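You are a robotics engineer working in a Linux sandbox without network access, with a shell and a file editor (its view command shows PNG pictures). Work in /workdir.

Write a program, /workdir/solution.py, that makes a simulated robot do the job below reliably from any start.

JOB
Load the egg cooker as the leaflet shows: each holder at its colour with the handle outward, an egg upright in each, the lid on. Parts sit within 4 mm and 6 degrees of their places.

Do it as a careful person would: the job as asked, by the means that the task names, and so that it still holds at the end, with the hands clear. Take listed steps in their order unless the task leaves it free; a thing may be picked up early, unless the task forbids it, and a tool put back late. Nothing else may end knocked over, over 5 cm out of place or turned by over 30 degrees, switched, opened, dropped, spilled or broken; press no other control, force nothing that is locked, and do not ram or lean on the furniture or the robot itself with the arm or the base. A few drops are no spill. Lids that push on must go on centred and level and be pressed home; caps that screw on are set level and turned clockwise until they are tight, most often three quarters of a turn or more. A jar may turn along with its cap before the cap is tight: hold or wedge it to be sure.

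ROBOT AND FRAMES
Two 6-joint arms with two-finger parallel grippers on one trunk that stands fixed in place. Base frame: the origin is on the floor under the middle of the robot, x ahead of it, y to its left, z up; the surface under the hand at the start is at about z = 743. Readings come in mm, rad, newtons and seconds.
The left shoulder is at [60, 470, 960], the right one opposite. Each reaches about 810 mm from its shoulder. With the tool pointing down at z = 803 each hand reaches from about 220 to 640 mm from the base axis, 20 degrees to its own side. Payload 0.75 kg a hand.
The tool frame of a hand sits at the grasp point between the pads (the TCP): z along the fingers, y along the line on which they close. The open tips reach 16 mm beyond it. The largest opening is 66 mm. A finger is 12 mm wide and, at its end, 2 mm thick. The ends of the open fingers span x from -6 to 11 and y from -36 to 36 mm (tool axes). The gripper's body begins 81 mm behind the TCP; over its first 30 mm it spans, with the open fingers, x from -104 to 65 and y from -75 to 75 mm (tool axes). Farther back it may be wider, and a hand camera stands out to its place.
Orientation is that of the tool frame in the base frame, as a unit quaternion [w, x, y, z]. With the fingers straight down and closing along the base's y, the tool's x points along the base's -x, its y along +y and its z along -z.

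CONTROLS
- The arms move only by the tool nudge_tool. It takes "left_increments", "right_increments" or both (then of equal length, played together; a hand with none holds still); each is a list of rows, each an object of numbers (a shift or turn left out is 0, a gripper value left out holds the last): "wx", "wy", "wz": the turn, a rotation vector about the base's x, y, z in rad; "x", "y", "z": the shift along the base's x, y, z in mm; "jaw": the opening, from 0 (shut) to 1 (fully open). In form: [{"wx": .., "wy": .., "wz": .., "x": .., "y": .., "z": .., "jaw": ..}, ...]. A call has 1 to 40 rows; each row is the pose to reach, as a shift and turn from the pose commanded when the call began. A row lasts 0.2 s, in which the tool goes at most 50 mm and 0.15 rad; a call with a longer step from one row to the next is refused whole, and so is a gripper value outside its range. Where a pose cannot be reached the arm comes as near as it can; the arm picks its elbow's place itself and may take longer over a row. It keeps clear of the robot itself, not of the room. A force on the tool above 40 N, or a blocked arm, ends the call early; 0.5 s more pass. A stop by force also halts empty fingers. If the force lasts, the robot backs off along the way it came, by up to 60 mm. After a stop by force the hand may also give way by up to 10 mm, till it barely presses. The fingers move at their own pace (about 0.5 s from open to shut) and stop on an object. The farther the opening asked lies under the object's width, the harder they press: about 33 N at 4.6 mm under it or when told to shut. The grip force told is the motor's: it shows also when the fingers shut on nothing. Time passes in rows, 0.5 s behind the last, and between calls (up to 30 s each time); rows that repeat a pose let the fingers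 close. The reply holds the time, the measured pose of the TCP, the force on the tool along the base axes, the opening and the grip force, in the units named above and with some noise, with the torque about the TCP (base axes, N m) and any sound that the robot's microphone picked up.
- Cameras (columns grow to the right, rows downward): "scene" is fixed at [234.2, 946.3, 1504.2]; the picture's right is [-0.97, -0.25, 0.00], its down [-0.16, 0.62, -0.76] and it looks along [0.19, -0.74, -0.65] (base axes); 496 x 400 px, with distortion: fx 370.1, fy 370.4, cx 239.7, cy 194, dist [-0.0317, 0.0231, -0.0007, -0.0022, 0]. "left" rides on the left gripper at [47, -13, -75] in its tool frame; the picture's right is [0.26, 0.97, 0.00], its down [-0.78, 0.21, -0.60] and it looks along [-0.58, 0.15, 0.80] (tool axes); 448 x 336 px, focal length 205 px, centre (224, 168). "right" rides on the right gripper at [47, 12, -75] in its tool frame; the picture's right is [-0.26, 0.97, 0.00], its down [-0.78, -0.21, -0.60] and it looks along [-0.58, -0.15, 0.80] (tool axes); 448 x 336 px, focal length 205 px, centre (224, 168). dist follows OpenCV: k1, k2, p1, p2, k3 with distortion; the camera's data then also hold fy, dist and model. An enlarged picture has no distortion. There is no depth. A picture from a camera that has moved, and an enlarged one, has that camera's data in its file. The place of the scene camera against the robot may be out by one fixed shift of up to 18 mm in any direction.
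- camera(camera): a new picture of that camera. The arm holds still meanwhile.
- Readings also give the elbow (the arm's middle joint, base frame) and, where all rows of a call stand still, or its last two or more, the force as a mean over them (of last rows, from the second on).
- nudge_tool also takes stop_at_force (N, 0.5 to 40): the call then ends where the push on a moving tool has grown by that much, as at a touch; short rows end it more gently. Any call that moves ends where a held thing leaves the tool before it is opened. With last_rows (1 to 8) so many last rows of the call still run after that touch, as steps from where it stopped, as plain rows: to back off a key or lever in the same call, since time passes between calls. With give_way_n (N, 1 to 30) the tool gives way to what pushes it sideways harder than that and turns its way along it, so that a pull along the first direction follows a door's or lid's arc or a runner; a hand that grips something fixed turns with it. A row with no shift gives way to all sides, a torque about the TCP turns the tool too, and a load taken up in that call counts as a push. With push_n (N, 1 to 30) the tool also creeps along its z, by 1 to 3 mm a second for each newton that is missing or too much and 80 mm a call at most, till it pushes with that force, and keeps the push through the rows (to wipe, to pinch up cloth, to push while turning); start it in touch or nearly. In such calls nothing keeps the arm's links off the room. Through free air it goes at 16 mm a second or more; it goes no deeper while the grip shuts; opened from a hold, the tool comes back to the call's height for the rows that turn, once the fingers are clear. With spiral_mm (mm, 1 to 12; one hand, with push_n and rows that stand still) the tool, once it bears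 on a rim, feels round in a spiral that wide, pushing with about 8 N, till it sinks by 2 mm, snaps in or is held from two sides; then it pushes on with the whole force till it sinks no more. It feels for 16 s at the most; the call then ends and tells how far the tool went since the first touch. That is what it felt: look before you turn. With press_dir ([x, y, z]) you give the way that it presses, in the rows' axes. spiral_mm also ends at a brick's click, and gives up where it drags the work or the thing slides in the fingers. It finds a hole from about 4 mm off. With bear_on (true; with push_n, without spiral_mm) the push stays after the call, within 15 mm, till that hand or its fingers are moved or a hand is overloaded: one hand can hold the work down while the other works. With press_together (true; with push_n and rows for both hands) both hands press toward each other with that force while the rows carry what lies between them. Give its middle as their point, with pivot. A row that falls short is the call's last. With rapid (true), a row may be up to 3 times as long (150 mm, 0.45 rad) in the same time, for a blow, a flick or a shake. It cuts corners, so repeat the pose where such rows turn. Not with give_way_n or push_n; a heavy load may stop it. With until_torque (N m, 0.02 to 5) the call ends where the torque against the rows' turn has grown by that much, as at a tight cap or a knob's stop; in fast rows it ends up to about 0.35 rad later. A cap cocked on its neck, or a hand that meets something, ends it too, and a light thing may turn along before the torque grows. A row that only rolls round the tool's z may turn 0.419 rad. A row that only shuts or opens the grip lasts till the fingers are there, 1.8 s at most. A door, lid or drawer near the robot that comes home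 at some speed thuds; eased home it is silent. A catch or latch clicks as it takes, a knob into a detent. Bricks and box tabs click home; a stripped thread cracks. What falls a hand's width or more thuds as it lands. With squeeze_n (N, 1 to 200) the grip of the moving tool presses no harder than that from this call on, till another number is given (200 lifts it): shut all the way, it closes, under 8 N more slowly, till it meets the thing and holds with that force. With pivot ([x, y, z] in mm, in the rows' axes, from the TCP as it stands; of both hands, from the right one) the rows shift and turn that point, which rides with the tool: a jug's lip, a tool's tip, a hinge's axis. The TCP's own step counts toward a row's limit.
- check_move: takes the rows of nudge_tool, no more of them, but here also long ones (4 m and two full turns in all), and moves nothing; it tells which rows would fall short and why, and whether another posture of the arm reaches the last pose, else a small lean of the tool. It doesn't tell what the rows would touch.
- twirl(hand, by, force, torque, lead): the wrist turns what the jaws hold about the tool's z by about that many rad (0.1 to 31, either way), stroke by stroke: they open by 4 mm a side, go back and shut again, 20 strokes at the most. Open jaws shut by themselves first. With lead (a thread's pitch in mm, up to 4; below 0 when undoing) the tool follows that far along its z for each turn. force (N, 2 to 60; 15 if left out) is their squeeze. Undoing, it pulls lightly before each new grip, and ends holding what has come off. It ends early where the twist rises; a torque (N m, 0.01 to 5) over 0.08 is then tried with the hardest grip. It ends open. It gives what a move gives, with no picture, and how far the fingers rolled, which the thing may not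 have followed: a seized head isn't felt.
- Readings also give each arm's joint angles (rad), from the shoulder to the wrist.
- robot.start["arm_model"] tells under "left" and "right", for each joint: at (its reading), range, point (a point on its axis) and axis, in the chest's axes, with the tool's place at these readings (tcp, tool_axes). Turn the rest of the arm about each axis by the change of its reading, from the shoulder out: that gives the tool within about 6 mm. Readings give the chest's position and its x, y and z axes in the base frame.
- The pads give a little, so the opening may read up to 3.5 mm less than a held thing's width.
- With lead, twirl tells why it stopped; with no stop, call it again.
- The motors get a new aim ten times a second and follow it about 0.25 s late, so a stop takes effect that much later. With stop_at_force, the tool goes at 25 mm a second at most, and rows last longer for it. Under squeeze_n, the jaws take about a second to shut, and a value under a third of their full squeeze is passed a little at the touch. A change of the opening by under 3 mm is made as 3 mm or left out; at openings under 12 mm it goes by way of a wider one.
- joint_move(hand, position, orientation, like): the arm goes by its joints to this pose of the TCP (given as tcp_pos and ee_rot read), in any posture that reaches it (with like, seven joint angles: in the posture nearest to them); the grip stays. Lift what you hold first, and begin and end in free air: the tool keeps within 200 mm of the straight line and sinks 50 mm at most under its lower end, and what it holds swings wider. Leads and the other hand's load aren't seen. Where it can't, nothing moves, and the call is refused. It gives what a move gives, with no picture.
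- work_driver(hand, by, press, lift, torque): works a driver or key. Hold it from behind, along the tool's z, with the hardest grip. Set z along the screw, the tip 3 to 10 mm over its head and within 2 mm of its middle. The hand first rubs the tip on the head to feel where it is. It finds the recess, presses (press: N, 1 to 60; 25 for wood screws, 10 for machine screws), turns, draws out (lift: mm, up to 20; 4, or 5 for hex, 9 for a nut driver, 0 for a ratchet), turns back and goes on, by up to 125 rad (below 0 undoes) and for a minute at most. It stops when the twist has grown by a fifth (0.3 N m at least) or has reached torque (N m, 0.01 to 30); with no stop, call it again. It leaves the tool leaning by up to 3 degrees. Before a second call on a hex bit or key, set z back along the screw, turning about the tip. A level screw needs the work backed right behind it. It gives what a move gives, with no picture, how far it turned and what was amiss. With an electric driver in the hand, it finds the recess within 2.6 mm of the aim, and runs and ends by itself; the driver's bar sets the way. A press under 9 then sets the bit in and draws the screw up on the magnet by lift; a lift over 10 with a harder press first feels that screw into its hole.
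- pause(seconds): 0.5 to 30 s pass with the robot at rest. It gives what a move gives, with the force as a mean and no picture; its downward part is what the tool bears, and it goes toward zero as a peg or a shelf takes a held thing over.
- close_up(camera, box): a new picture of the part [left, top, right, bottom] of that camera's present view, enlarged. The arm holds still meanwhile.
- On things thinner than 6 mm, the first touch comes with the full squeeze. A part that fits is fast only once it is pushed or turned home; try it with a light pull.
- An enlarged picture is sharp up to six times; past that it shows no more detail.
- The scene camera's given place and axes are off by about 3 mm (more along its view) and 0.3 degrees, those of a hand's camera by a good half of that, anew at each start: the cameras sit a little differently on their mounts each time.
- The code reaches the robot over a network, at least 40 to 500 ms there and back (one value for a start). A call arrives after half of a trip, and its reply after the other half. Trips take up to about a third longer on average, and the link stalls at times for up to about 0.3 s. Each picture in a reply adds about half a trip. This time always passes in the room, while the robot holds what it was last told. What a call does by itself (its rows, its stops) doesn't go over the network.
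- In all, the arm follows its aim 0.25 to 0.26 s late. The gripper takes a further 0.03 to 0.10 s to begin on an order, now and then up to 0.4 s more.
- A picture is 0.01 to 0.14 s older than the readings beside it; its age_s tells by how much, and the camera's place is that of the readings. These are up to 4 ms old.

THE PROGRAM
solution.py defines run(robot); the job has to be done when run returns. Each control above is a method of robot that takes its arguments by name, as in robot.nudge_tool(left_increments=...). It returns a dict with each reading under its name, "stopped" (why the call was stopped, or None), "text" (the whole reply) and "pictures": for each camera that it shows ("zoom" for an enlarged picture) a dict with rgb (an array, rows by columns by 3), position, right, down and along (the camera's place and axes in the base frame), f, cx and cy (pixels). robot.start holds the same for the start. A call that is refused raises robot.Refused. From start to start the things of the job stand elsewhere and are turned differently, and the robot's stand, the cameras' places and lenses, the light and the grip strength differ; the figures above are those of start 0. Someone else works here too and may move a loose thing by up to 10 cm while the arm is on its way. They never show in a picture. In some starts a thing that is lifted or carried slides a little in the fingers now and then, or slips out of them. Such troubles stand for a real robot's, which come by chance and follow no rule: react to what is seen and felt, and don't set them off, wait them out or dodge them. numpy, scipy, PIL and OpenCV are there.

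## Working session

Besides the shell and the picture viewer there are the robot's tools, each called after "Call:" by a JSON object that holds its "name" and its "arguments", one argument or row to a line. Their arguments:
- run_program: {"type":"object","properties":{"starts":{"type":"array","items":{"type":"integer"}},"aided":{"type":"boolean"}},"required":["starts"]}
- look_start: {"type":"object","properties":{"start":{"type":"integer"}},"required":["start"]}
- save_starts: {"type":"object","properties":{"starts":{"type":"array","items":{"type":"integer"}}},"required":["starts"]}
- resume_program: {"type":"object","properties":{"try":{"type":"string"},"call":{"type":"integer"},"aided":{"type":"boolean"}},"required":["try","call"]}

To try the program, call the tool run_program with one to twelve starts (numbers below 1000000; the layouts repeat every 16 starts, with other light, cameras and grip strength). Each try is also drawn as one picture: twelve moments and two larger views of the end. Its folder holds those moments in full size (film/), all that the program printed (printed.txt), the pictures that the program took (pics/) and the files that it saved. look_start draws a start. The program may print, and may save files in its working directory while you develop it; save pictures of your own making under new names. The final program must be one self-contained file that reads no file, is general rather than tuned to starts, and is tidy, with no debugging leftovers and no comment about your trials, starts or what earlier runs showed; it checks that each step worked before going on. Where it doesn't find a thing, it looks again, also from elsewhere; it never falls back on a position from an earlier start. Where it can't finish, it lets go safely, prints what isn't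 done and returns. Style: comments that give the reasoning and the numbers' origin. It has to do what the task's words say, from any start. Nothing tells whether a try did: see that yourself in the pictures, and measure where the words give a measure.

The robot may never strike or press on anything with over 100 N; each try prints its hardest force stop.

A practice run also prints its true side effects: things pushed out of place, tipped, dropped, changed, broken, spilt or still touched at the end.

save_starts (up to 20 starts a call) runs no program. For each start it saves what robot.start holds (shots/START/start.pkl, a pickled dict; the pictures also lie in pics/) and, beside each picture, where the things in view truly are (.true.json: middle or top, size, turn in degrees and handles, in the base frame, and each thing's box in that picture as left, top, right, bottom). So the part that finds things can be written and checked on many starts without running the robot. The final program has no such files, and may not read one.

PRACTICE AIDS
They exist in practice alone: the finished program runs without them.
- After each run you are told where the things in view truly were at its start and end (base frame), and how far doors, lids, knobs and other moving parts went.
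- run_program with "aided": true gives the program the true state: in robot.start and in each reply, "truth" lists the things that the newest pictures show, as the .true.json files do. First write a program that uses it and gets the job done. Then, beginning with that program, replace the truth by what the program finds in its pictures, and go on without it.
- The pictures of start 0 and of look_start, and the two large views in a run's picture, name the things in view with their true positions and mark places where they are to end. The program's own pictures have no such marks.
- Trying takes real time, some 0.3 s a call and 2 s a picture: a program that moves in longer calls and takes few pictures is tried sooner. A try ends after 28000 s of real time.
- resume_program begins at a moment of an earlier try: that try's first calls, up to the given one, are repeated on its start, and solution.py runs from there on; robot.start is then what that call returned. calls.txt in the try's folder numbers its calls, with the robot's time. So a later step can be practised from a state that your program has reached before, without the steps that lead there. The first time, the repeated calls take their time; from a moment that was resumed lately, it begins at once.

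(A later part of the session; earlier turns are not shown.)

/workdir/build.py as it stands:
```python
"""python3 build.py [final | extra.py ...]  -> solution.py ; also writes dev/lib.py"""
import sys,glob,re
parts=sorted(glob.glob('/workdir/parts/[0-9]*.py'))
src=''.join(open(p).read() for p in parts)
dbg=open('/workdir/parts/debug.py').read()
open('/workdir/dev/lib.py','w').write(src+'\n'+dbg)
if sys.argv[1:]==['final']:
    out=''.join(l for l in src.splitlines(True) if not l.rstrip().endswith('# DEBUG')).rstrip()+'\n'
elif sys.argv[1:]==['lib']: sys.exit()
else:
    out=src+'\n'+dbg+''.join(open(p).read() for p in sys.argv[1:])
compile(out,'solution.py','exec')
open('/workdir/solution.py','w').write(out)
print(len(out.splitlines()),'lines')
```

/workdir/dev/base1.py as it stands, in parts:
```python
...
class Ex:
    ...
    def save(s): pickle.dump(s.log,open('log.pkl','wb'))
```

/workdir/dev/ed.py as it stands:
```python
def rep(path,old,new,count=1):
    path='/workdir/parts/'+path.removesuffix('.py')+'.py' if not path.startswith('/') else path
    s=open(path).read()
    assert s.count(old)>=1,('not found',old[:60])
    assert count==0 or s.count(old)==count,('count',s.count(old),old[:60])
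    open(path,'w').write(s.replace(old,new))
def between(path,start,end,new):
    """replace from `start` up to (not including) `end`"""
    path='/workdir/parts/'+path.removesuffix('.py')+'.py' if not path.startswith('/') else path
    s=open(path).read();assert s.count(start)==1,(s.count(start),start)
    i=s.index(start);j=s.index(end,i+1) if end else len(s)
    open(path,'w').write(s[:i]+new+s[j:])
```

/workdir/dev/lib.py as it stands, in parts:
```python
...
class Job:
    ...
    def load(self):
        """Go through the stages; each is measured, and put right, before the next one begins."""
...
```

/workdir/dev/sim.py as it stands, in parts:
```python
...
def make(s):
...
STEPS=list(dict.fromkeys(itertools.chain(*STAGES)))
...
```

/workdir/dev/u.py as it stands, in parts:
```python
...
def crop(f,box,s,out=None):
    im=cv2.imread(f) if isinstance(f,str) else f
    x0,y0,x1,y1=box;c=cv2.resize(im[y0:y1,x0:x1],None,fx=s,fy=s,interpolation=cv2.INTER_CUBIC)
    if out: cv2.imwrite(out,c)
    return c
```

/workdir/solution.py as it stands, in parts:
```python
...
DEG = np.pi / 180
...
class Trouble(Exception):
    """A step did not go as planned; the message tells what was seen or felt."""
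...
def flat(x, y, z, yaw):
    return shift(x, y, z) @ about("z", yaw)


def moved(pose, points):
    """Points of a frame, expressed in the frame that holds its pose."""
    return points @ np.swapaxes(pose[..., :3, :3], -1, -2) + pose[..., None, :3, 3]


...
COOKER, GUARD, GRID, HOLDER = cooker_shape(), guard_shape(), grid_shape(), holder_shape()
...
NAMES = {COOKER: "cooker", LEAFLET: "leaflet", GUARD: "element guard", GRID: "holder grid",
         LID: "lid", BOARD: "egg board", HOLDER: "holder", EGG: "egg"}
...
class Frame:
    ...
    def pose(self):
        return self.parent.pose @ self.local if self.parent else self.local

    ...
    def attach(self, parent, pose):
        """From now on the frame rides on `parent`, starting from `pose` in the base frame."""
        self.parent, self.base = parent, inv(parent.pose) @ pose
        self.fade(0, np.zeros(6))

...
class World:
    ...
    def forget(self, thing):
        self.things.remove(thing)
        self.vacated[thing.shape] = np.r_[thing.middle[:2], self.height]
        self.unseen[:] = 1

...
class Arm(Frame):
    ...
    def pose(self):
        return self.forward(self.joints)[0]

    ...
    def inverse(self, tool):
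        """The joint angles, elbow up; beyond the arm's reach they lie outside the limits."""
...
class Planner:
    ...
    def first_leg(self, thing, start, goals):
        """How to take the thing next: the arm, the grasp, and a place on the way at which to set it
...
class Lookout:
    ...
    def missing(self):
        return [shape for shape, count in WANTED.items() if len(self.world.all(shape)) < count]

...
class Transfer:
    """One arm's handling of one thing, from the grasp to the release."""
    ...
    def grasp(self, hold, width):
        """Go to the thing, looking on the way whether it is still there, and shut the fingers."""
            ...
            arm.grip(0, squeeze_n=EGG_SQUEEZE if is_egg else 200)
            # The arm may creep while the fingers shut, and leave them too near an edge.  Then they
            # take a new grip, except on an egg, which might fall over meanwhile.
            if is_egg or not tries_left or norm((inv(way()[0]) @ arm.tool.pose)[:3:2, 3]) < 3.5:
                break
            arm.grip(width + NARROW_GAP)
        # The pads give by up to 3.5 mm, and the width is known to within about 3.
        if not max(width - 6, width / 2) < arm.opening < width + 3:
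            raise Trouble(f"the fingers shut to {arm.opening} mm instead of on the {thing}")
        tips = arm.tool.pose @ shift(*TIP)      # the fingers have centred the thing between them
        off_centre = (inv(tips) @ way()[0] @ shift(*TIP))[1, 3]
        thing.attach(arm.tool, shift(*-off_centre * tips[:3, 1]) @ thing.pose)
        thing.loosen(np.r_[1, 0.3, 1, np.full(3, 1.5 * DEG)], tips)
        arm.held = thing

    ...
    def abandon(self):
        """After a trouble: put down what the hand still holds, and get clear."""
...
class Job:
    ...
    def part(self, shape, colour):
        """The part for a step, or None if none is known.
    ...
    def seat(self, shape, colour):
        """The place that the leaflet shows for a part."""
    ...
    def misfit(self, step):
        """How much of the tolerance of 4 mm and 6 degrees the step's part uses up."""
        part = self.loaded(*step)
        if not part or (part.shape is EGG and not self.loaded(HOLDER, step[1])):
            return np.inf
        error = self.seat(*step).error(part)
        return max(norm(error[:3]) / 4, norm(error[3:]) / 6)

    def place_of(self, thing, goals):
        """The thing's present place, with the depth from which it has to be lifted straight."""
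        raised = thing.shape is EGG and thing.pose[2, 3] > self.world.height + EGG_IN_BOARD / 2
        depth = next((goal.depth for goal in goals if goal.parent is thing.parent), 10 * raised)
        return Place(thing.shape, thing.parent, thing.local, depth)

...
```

```bash
cd /workdir; d=runs/070_start930027; grep -v nudge_tool $d/calls.txt | tr '\n' ';'; python3 - <<'E'
from PIL import Image, ImageDraw
import glob,json
import numpy as np
d='runs/070_start930027'
n=lambda f:int(f.split('/')[-1].split('_')[0])
fs=sorted(glob.glob(d+'/pics/*_right.png')+glob.glob(d+'/pics/*_left.png'),key=n)
P={f:json.load(open(f[:-3]+'json')) for f in fs}
print();print(list(P[fs[5]].keys()))
print(' '.join(f"{n(f)}{f[-8]}({P[f]['position'][0]:.0f},{P[f]['position'][1]:.0f},{P[f]['position'][2]:.0f})" for f in fs if n(f)>430))
fs=[f for f in fs if n(f)>480 and P[f]['position'][2]<1030 and P[f]['position'][0]<480]
fs=fs[::max(1,-(-len(fs)//30))]
M=Image.new('RGB',(330*6,248*5))
for k,f in enumerate(fs):
    im=Image.open(f).convert('RGB').resize((330,248));ImageDraw.Draw(im).text((4,4),f.split('/')[-1],fill='yellow');M.paste(im,(k%6*330,k//6*248))
M.save('/tmp/m70.png')
E
```

```text
1 0.9 s joint_move;2 2.0 s joint_move;6 15.7 s close_up;7 16.4 s close_up;8 17.0 s close_up;9 17.6 s close_up;10 18.2 s close_up;11 18.8 s close_up;12 19.4 s close_up;13 20.0 s close_up;14 20.7 s close_up;15 21.3 s close_up;16 21.9 s close_up;17 22.5 s close_up;18 23.1 s close_up;19 23.8 s close_up;20 24.4 s close_up;21 25.0 s close_up;22 25.6 s close_up;23 26.2 s close_up;24 26.8 s close_up;25 27.5 s close_up;26 28.1 s close_up;27 28.7 s close_up;28 29.3 s close_up;29 29.9 s close_up;32 61.5 s camera;35 70.3 s camera;37 76.4 s camera;40 85.2 s camera;43 93.6 s camera;48 110.0 s camera;52 126.1 s camera;56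 141.5 s camera;59 150.7 s camera;63 167.8 s camera;65 174.8 s camera;68 186.1 s camera;74 210.2 s camera;78 228.5 s camera;83 251.3 s camera;86 261.9 s camera;89 271.0 s camera;92 284.1 s camera;95 294.4 s camera;98 306.4 s camera;103 323.6 s camera;107 339.5 s camera;111 357.4 s camera;115 374.7 s camera;117 377.3 s camera;119 379.3 s camera;126 390.2 s camera;129 402.4 s camera;130 403.1 s close_up;131 403.7 s close_up;132 404.3 s close_up;133 404.9 s close_up;135 407.8 s camera;136 408.5 s close_up;137 409.1 s close_up;138 409.8 s close_up;139 410.4 s close_up;146 418.4 s camera;160 438.0 s camera;163 443.0 s camera;167 459.4 s camera;171 474.6 s camera;174 486.8 s camera;176 489.4 s camera;178 491.5 s camera;184 501.6 s camera;188 519.5 s camera;189 520.4 s close_up;190 520.9 s close_up;191 521.5 s close_up;192 522.1 s close_up;194 525.1 s camera;195 525.9 s close_up;196 526.5 s close_up;197 527.1 s close_up;198 527.7 s close_up;202 532.5 s camera;212 547.2 s camera;215 552.4 s camera;219 568.6 s camera;223 584.0 s camera;228 606.7 s camera;230 608.8 s camera;232 611.0 s camera;237 619.8 s camera;240 632.5 s camera;241 633.2 s close_up;243 637.8 s camera;244 638.6 s close_up;252 649.2 s camera;258 672.4 s camera;260 674.4 s camera;262 676.4 s camera;267 685.5 s camera;271 702.2 s camera;272 703.0 s close_up;274 706.6 s camera;275 707.4 s close_up;280 713.1 s camera;288 724.3 s camera;294 752.4 s camera;296 754.7 s camera;298 756.7 s camera;303 765.6 s joint_move;309 774.4 s joint_move;310 775.6 s joint_move;313 786.6 s close_up;314 787.2 s close_up;315 787.8 s close_up;316 788.4 s close_up;317 789.0 s close_up;318 789.7 s close_up;319 790.3 s close_up;320 790.9 s close_up;321 791.5 s close_up;322 792.1 s close_up;323 792.8 s close_up;324 793.4 s close_up;325 794.0 s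 close_up;326 794.6 s close_up;327 795.3 s close_up;328 795.9 s close_up;329 796.5 s close_up;330 797.1 s close_up;331 797.7 s close_up;332 798.3 s close_up;333 798.9 s close_up;334 799.5 s close_up;337 830.9 s camera;339 841.1 s camera;343 858.6 s camera;346 871.3 s camera;349 884.0 s camera;351 886.1 s camera;353 888.1 s camera;358 897.6 s camera;360 900.8 s camera;361 901.5 s close_up;363 906.7 s camera;364 907.4 s close_up;372 918.0 s camera;379 945.2 s camera;381 947.5 s camera;383 949.6 s camera;389 960.6 s camera;391 966.0 s camera;392 966.7 s close_up;394 971.2 s camera;395 971.9 s close_up;399 976.6 s camera;411 991.6 s camera;414 997.0 s camera;418 1013.3 s camera;422 1028.6 s camera;427 1053.1 s camera;429 1056.2 s camera;431 1058.2 s camera;439 1070.3 s camera;441 1075.0 s camera;442 1075.9 s close_up;444 1080.3 s camera;445 1081.0 s close_up;454 1092.9 s camera;458 1108.7 s camera;460 1112.0 s camera;462 1114.0 s camera;467 1123.1 s camera;468 1123.9 s close_up;471 1132.6 s camera;472 1133.3 s close_up;474 1138.7 s camera;475 1139.4 s close_up;483 1149.8 s camera;488 1169.1 s camera;490 1171.4 s camera;492 1173.4 s camera;497 1182.9 s camera;499 1189.3 s camera;500 1190.0 s close_up;502 1194.5 s camera;503 1195.3 s close_up;506 1198.9 s camera;520 1216.1 s camera;523 1221.8 s camera;527 1237.9 s camera;531 1253.0 s camera;536 1271.4 s camera;538 1273.9 s camera;540 1276.0 s camera;546 1286.6 s camera;547 1287.5 s close_up;549 1292.2 s joint_move;556 1314.0 s camera;557 1315.6 s joint_move;558 1316.7 s joint_move;561 1326.0 s close_up;562 1326.6 s close_up;563 1327.2 s close_up;564 1327.8 s close_up;565 1328.4 s close_up;566 1329.0 s close_up;567 1329.7 s close_up;568 1330.3 s close_up;569 1330.9 s close_up;570 1331.5 s close_up;571 1332.1 s close_up;572 1332.8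 s close_up;573 1333.4 s close_up;574 1334.0 s close_up;575 1334.6 s close_up;576 1335.2 s close_up;577 1335.8 s close_up;578 1336.4 s close_up;579 1337.0 s close_up;580 1337.6 s close_up;581 1338.2 s close_up;582 1338.8 s close_up;585 1349.1 s camera;587 1351.4 s camera;589 1353.4 s camera;596 1365.1 s camera;599 1374.2 s camera;600 1375.0 s close_up;602 1379.6 s camera;603 1380.4 s close_up;606 1384.0 s camera;613 1393.5 s camera;619 1412.0 s camera;621 1414.2 s camera;623 1416.2 s camera;628 1425.6 s camera;631 1438.3 s camera;632 1439.0 s close_up;634 1444.2 s camera;635 1444.8 s close_up;643 1455.2 s camera;649 1478.7 s camera;651 1481.1 s camera;653 1483.2 s camera;658 1492.9 s camera;660 1498.0 s camera;661 1498.8 s close_up;663 1503.2 s camera;664 1504.0 s close_up;672 1513.0 s camera;682 1525.6 s camera;685 1530.7 s camera;689 1546.8 s camera;693 1562.0 s camera;696 1570.7 s camera;697 1571.6 s close_up;699 1573.8 s camera;700 1574.8 s close_up;702 1576.9 s camera;703 1577.9 s close_up;710 1588.6 s joint_move;711 1589.7 s joint_move;714 1599.0 s close_up;715 1599.6 s close_up;716 1600.2 s close_up;717 1600.8 s close_up;718 1601.4 s close_up;719 1602.1 s close_up;720 1602.7 s close_up;721 1603.3 s close_up;722 1603.9 s close_up;723 1604.5 s close_up;724 1605.1 s close_up;725 1605.8 s close_up;726 1606.4 s close_up;727 1607.0 s close_up;728 1607.6 s close_up;729 1608.2 s close_up;730 1608.8 s close_up;731 1609.4 s close_up;732 1610.0 s close_up;733 1610.7 s close_up;734 1611.3 s close_up;735 1611.9 s close_up;738 1621.5 s camera;742 1637.7 s camera;746 1652.9 s camera;748 1660.1 s camera;749 1661.0 s close_up;751 1663.1 s camera;752 1664.0 s close_up;754 1666.1 s camera;755 1667.0 s close_up;762 1677.8 s joint_move;763 1678.9 s joint_move;766 1688.3 s close_up;767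 1689.0 s close_up;768 1689.6 s close_up;769 1690.2 s close_up;770 1690.8 s close_up;771 1691.4 s close_up;772 1692.0 s close_up;773 1692.7 s close_up;774 1693.3 s close_up;775 1693.9 s close_up;776 1694.5 s close_up;777 1695.2 s close_up;778 1695.8 s close_up;779 1696.4 s close_up;780 1697.0 s close_up;781 1697.6 s close_up;782 1698.2 s close_up;783 1698.8 s close_up;784 1699.5 s close_up;785 1700.1 s close_up;786 1700.8 s close_up;787 1701.4 s close_up;790 1711.0 s camera;794 1727.3 s camera;798 1742.6 s camera;800 1749.0 s camera;802 1751.4 s camera;804 1754.0 s camera;817 1771.8 s joint_move;821 1777.8 s joint_move;822 1778.9 s joint_move;825 1788.8 s close_up;826 1789.4 s close_up;827 1790.0 s close_up;828 1790.7 s close_up;829 1791.3 s close_up;830 1791.9 s close_up;831 1792.5 s close_up;832 1793.2 s close_up;833 1793.8 s close_up;834 1794.4 s close_up;835 1795.0 s close_up;836 1795.7 s close_up;837 1796.3 s close_up;838 1796.9 s close_up;839 1797.5 s close_up;840 1798.1 s close_up;841 1798.8 s close_up;842 1799.4 s close_up;843 1800.0 s close_up;844 1800.6 s close_up;845 1801.2 s close_up;846 1801.8 s close_up;849 1811.3 s camera;853 1827.7 s camera;857 1843.1 s camera;860 1855.4 s camera;862 1857.8 s camera;864 1859.9 s camera;883 1900.4 s joint_move;884 1901.5 s joint_move;887 1911.2 s close_up;888 1911.8 s close_up;889 1912.4 s close_up;890 1913.0 s close_up;891 1913.7 s close_up;892 1914.3 s close_up;893 1914.9 s close_up;894 1915.5 s close_up;895 1916.2 s close_up;896 1916.8 s close_up;897 1917.4 s close_up;898 1918.0 s close_up;899 1918.7 s close_up;900 1919.3 s close_up;901 1919.9 s close_up;902 1920.5 s close_up;903 1921.1 s close_up;904 1921.7 s close_up;905 1922.4 s close_up;906 1923.0 s close_up;907 1923.6 s close_up;908 1924.2 s close_up;911 1933.7 s camera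;915 1949.9 s camera;919 1965.1 s camera;920 1966.9 s joint_move;921 1968.0 s joint_move;924 1976.8 s close_up;925 1977.4 s close_up;926 1978.0 s close_up;927 1978.7 s close_up;928 1979.3 s close_up;929 1979.9 s close_up;930 1980.5 s close_up;931 1981.1 s close_up;932 1981.8 s close_up;933 1982.4 s close_up;934 1983.0 s close_up;935 1983.6 s close_up;936 1984.2 s close_up;937 1984.8 s close_up;938 1985.5 s close_up;939 1986.1 s close_up;940 1986.7 s close_up;941 1987.3 s close_up;942 1987.9 s close_up;943 1988.5 s close_up;944 1989.2 s close_up;945 1989.8 s close_up;948 1999.3 s camera;952 2015.5 s camera;956 2030.9 s camera;957 2032.8 s joint_move;958 2033.9 s joint_move;961 2042.9 s close_up;962 2043.6 s close_up;963 2044.2 s close_up;964 2044.8 s close_up;965 2045.4 s close_up;966 2046.0 s close_up;967 2046.7 s close_up;968 2047.3 s close_up;969 2048.0 s close_up;970 2048.6 s close_up;971 2049.2 s close_up;972 2049.8 s close_up;973 2050.4 s close_up;974 2051.1 s close_up;975 2051.7 s close_up;976 2052.3 s close_up;977 2052.9 s close_up;978 2053.6 s close_up;979 2054.2 s close_up;980 2054.8 s close_up;981 2055.4 s close_up;982 2056.2 s close_up;985 2065.7 s camera;989 2081.9 s camera;993 2097.3 s camera;994 2099.2 s joint_move;995 2100.3 s joint_move;998 2109.3 s close_up;999 2109.9 s close_up;1000 2110.5 s close_up;1001 2111.1 s close_up;1002 2111.7 s close_up;1003 2112.4 s close_up;1004 2113.0 s close_up;1005 2113.6 s close_up;1006 2114.2 s close_up;1007 2114.9 s close_up;1008 2115.6 s close_up;1009 2116.2 s close_up;1010 2116.8 s close_up;1011 2117.4 s close_up;1012 2118.1 s close_up;1013 2118.7 s close_up;1014 2119.3 s close_up;1015 2119.9 s close_up;1016 2120.5 s close_up;1017 2121.1 s close_up;1018 2121.7 s close_up;1019 2122.3 s close_up;1022 2131.8 s camera;1026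 2147.8 s camera;1030 2163.0 s camera;
['position', 'right', 'down', 'along', 'f', 'cx', 'cy', 'age_s']
436l(271,-34,1071) 438l(534,198,1081) 442l(552,186,981) 447l(553,187,964) 459l(538,190,994) 462l(507,151,1084) 466l(328,122,1091) 471l(306,262,1024) 476i(507,-31,952) 478i(508,-35,836) 480i(535,-40,826) 488i(548,-42,956) 491i(283,-132,960) 494i(282,-130,820) 504i(249,-135,839) 508i(409,-357,962) 510i(409,-357,820) 512i(411,-340,801) 517i(410,-330,937) 522i(334,-110,1103) 525i(331,-113,935) 534i(364,-131,952) 539l(338,-4,978) 541l(338,-3,931) 543l(333,-13,909) 548l(318,-8,1066) 550l(513,138,1070) 554l(541,118,966) 558l(541,118,948) 572l(520,119,977) 575l(507,152,1081) 579l(328,121,1091) 583l(307,262,1024) 589i(600,-247,956) 591i(600,-248,898) 593i(605,-236,881) 599i(574,-233,1046) 609l(458,82,1067) 639l(353,111,1022) 641l(352,113,981) 643l(352,116,955) 650l(350,117,1114) 653l(493,92,1108) 656l(495,92,1004) 660l(494,92,983) 667l(495,96,1019) 674i(574,-208,1024) 676i(573,-210,981) 678i(574,-207,956) 683i(563,-207,1113) 686i(340,11,1115) 689i(342,18,951) 698i(334,19,986) 705l(273,18,1013) 707l(274,20,971) 709l(274,20,948) 714l(272,20,1102) 716l(500,151,1102) 719l(499,152,999) 728l(498,150,977) 738l(496,150,1013) 741l(506,150,1083) 745l(326,120,1090) 750l(306,260,1023) 753l(473,147,1008) 756l(473,147,987) 759l(474,139,964) 795l(506,149,1084) 800l(328,121,1090) 804l(306,260,1024) 806l(474,175,974) 809l(473,175,955) 812l(474,161,934) 848l(506,148,1085) 853l(327,120,1091) 857l(306,261,1023) 859l(396,53,1003) 861l(383,67,956) 863l(365,47,904) 908l(506,148,1084) 913l(327,120,1091) 917l(306,260,1024) 920l(408,101,1012) 922l(409,100,976) 924l(420,102,953) 972l(505,149,1085) 976l(328,121,1091) 980l(306,261,1023) 1009l(505,150,1084) 1014l(327,120,1091) 1018l(307,261,1024) 1047l(506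,149,1084) 1051l(328,121,1091) 1055l(306,260,1023) 1085l(505,149,1083) 1089l(328,120,1091) 1093l(306,260,1024)
```

View /tmp/m70.png

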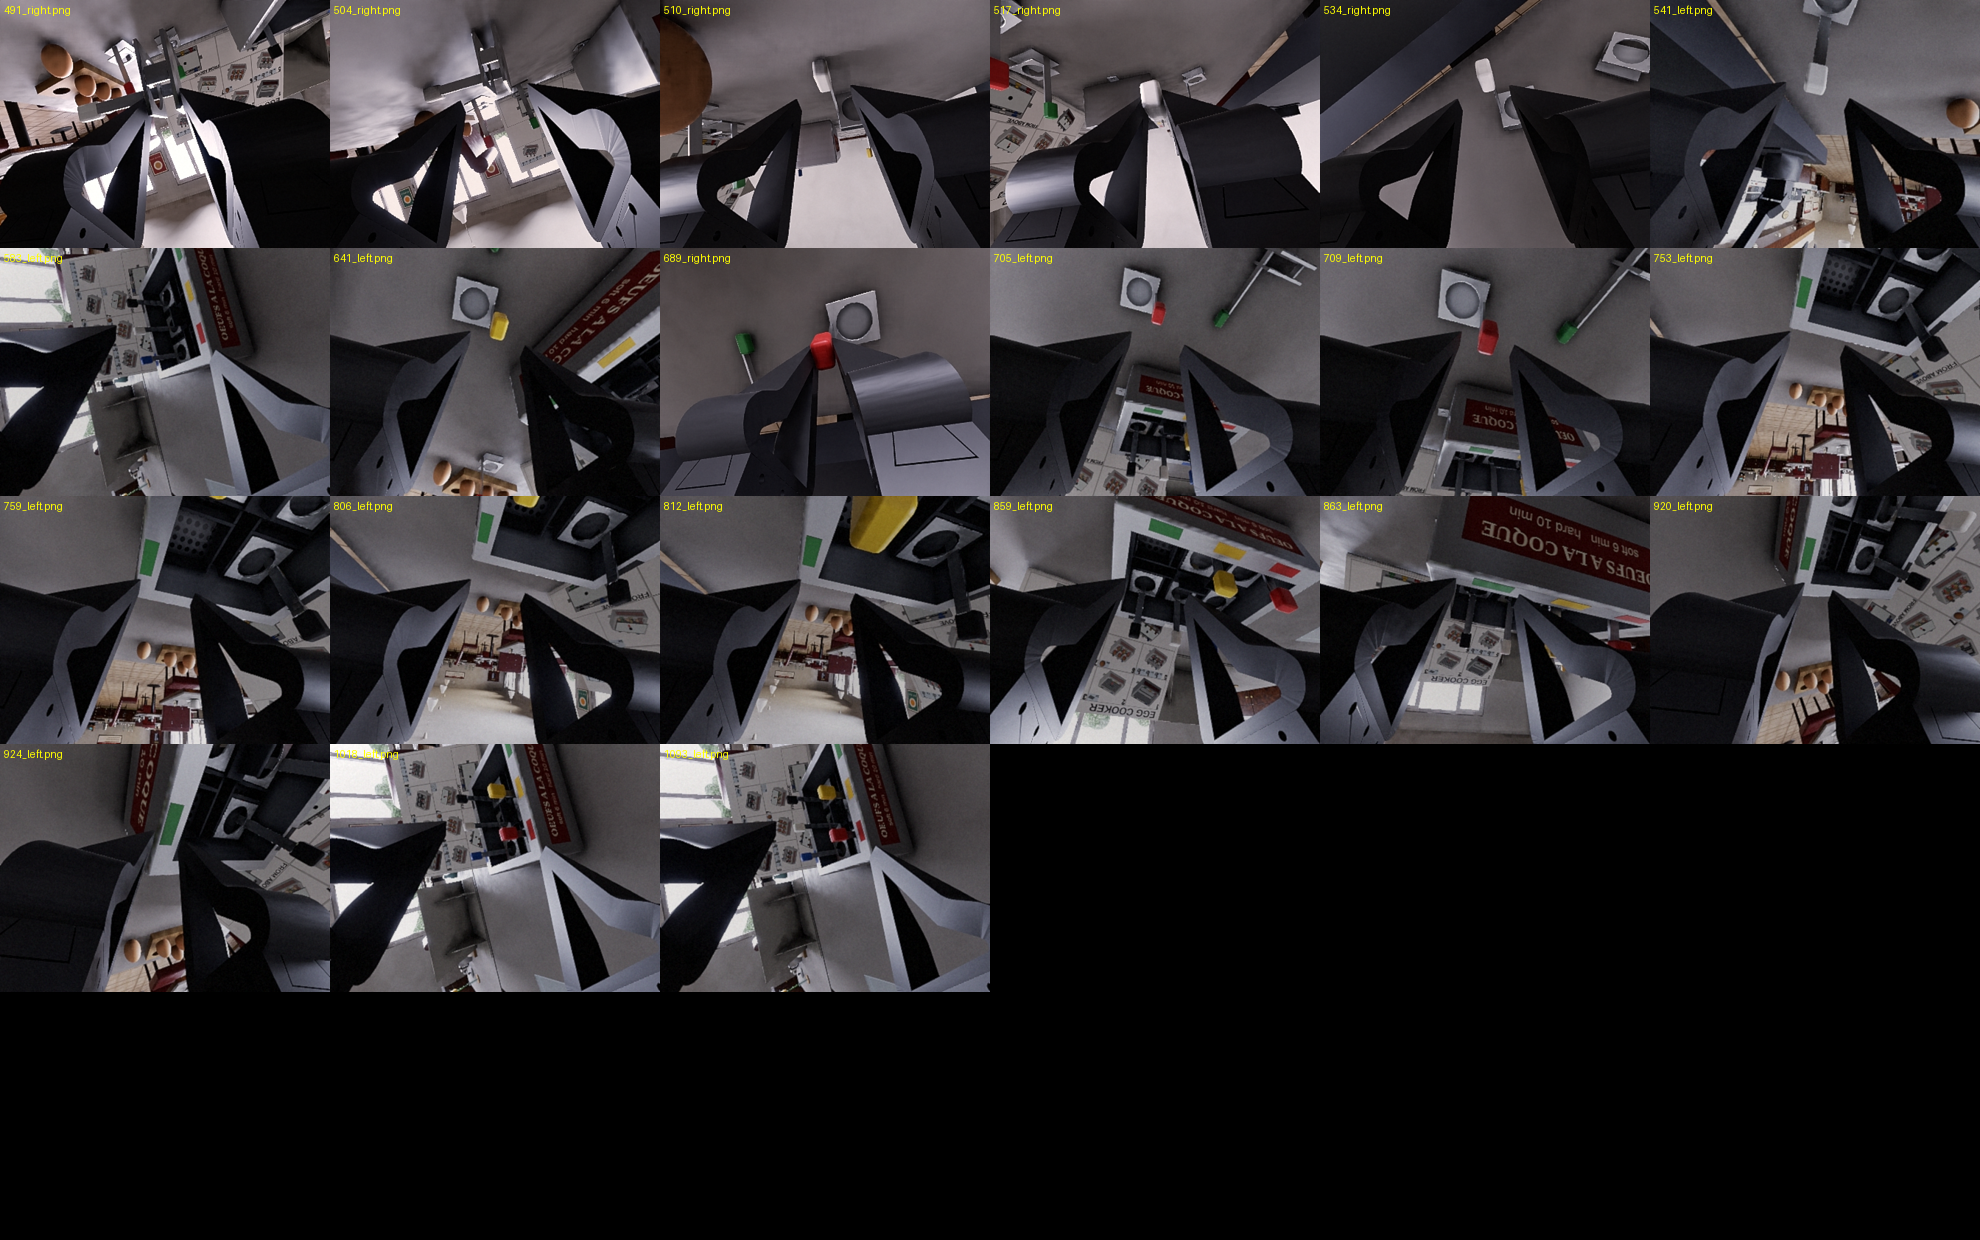

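View /workdir/runs/070_start930027/film.png

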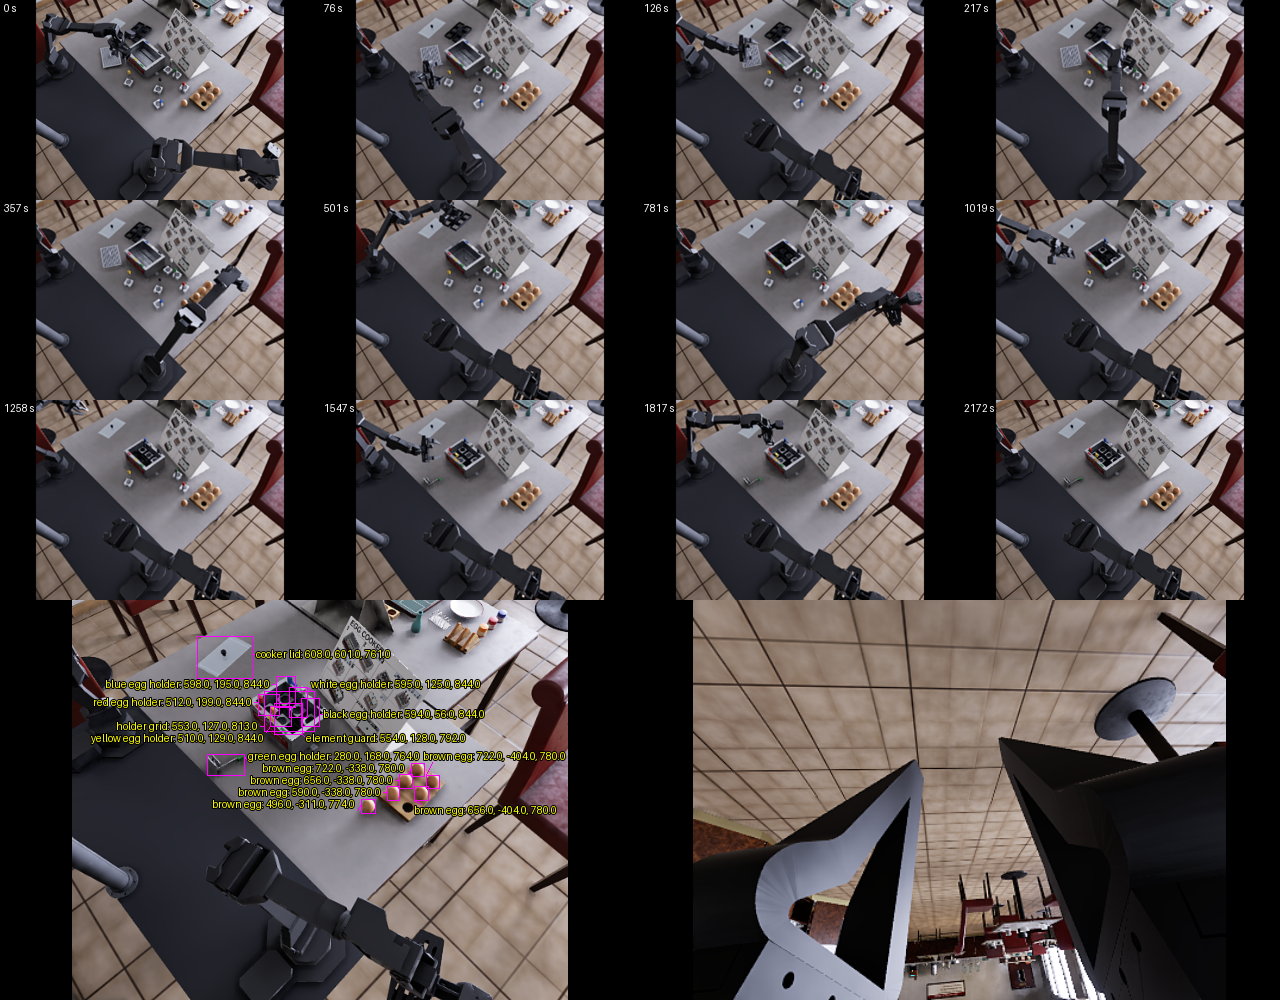

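```bash
cd /workdir; export OMP_NUM_THREADS=1; python3 - <<'E'
import sys; sys.path.insert(0,'dev')
from ed import *
rep('8_transfer','''            raise Trouble(f"the fingers shut to''','''            if thing.shape is HOLDER and thing.in_cooker and arm.opening < 2:
                self.world.forget(thing)    # an empty cell's square can pass for a holder's plates
            raise Trouble(f"the fingers shut to''')
E
python3 build.py final; cp solution.py dev/final_071.py; awk 'length>100' solution.py; python3 /tmp/names.py | grep -v "unused local"; grep -n -i -E "debug|truth|pickle|open\(" solution.py; diff dev/final_070.py solution.py; python3 -c "import solution; print('imports', solution.run)"
cd dev; cat > m71.py <<'E'
from sim import *
from unittest.mock import MagicMock as M
for shut in (0.0,None):
    job=make(11);w=job.world
    for st in STEPS[:8]:
        t=job.part(*st);g=job.seat(*st);t.attach(g.parent,g.rest)
    h=job.part(HOLDER,'green');seat=job.seat(HOLDER,'green')
    arm,g,_=job.planner.first_leg(h,job.place_of(h,[seat]),[seat])
    arm.reading=arm.inverse(h.pose@g['pose']);grips=[]
    def grip(o,**k): grips.append(float(o));arm.opening=max(o,g['width'] if shut is None else shut)
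    arm.grip=grip;arm.follow=M();arm.settle=M();arm.look=M();job.planner.travel=M()
    tr=Transfer(job.lookout,arm,h,seat);tr.check_table=M()
    try: tr.grasp(g['pose'],g['width']);print('held',arm.held)
    except Trouble as t:
        tr.abandon();print(t,'| missing',[NAMES[s] for s in job.lookout.missing()],'| toppled searched',HOLDER in w.vacated,grips,job.misfit((HOLDER,'green')))
# measure the three loaded end states of the last batch against the guard's true pose
E={24:((512,204,89),[(469,274,89),(467,205,89),(469,134,89),(557,273,-90),(556,203,-91),(554,135,-91)],(512,204)),
25:((479,214,103),[(421,272,102),(437,204,103),(451,135,102),(505,291,-78),(523,224,-78),(537,154,-78)],(480,215)),
26:((552,103,78),[(524,180,78),(509,111,78),(495,45,78),(607,161,-102),(593,93,-102),(578,25,-103)],(552,101))}
for s,(c,H,l) in E.items():
    T=inv(flat(c[0],c[1],0,c[2]*DEG));P=moved(T,np.array([[x,y,0.] for x,y,_ in H]))[:,:2]
    print(s,norm(P-[(x,y) for y in (44,-44) for x in (70,0,-70)],axis=1).round(1),'lid',round(np.hypot(l[0]-c[0],l[1]-c[1]),1))
E
python3 m71.py; cd ..; python3 -c "
from PIL import Image
M=Image.new('RGB',(1500,400))
for k,s in enumerate((24,25,26)): M.paste(Image.open(f'runs/069_start9300{s}/film.png').crop((996,400,1244,600)).resize((496,400),Image.LANCZOS),(500*k,0))
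M.save('/tmp/end.png')"
```

```text
2477 lines
unused top []
unused methods []
unused attrs set()
1962a1963,1964
>             if thing.shape is HOLDER and thing.in_cooker and arm.opening < 2:
>                 self.world.forget(thing)    # an empty cell's square can pass for a holder's plates
imports <function run at 0x7fbca7b2a8e0>
the fingers shut to 0 mm instead of on the green holder | missing ['holder'] | toppled searched True [0.0, 18.0] inf
held green holder
24 [0.8 1.  2.3 0.3 0.2 1.9] lid 0.0
25 [0.7 0.9 1.3 1.6 1.1 1.8] lid 1.4
26 [0.8 1.1 1.4 2.9 2.2 2.5] lid 2.0
```

View /tmp/end.png

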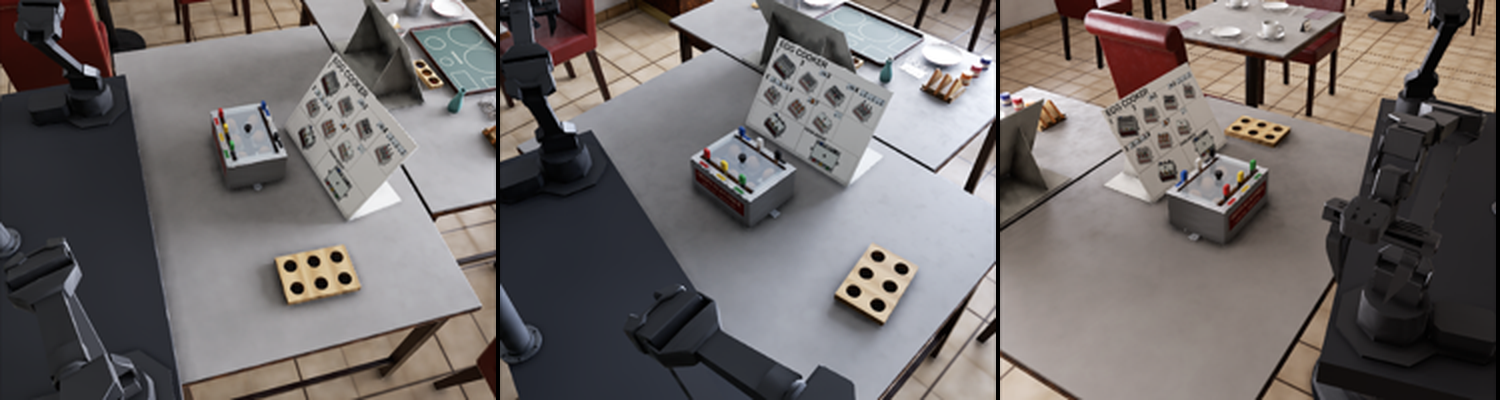

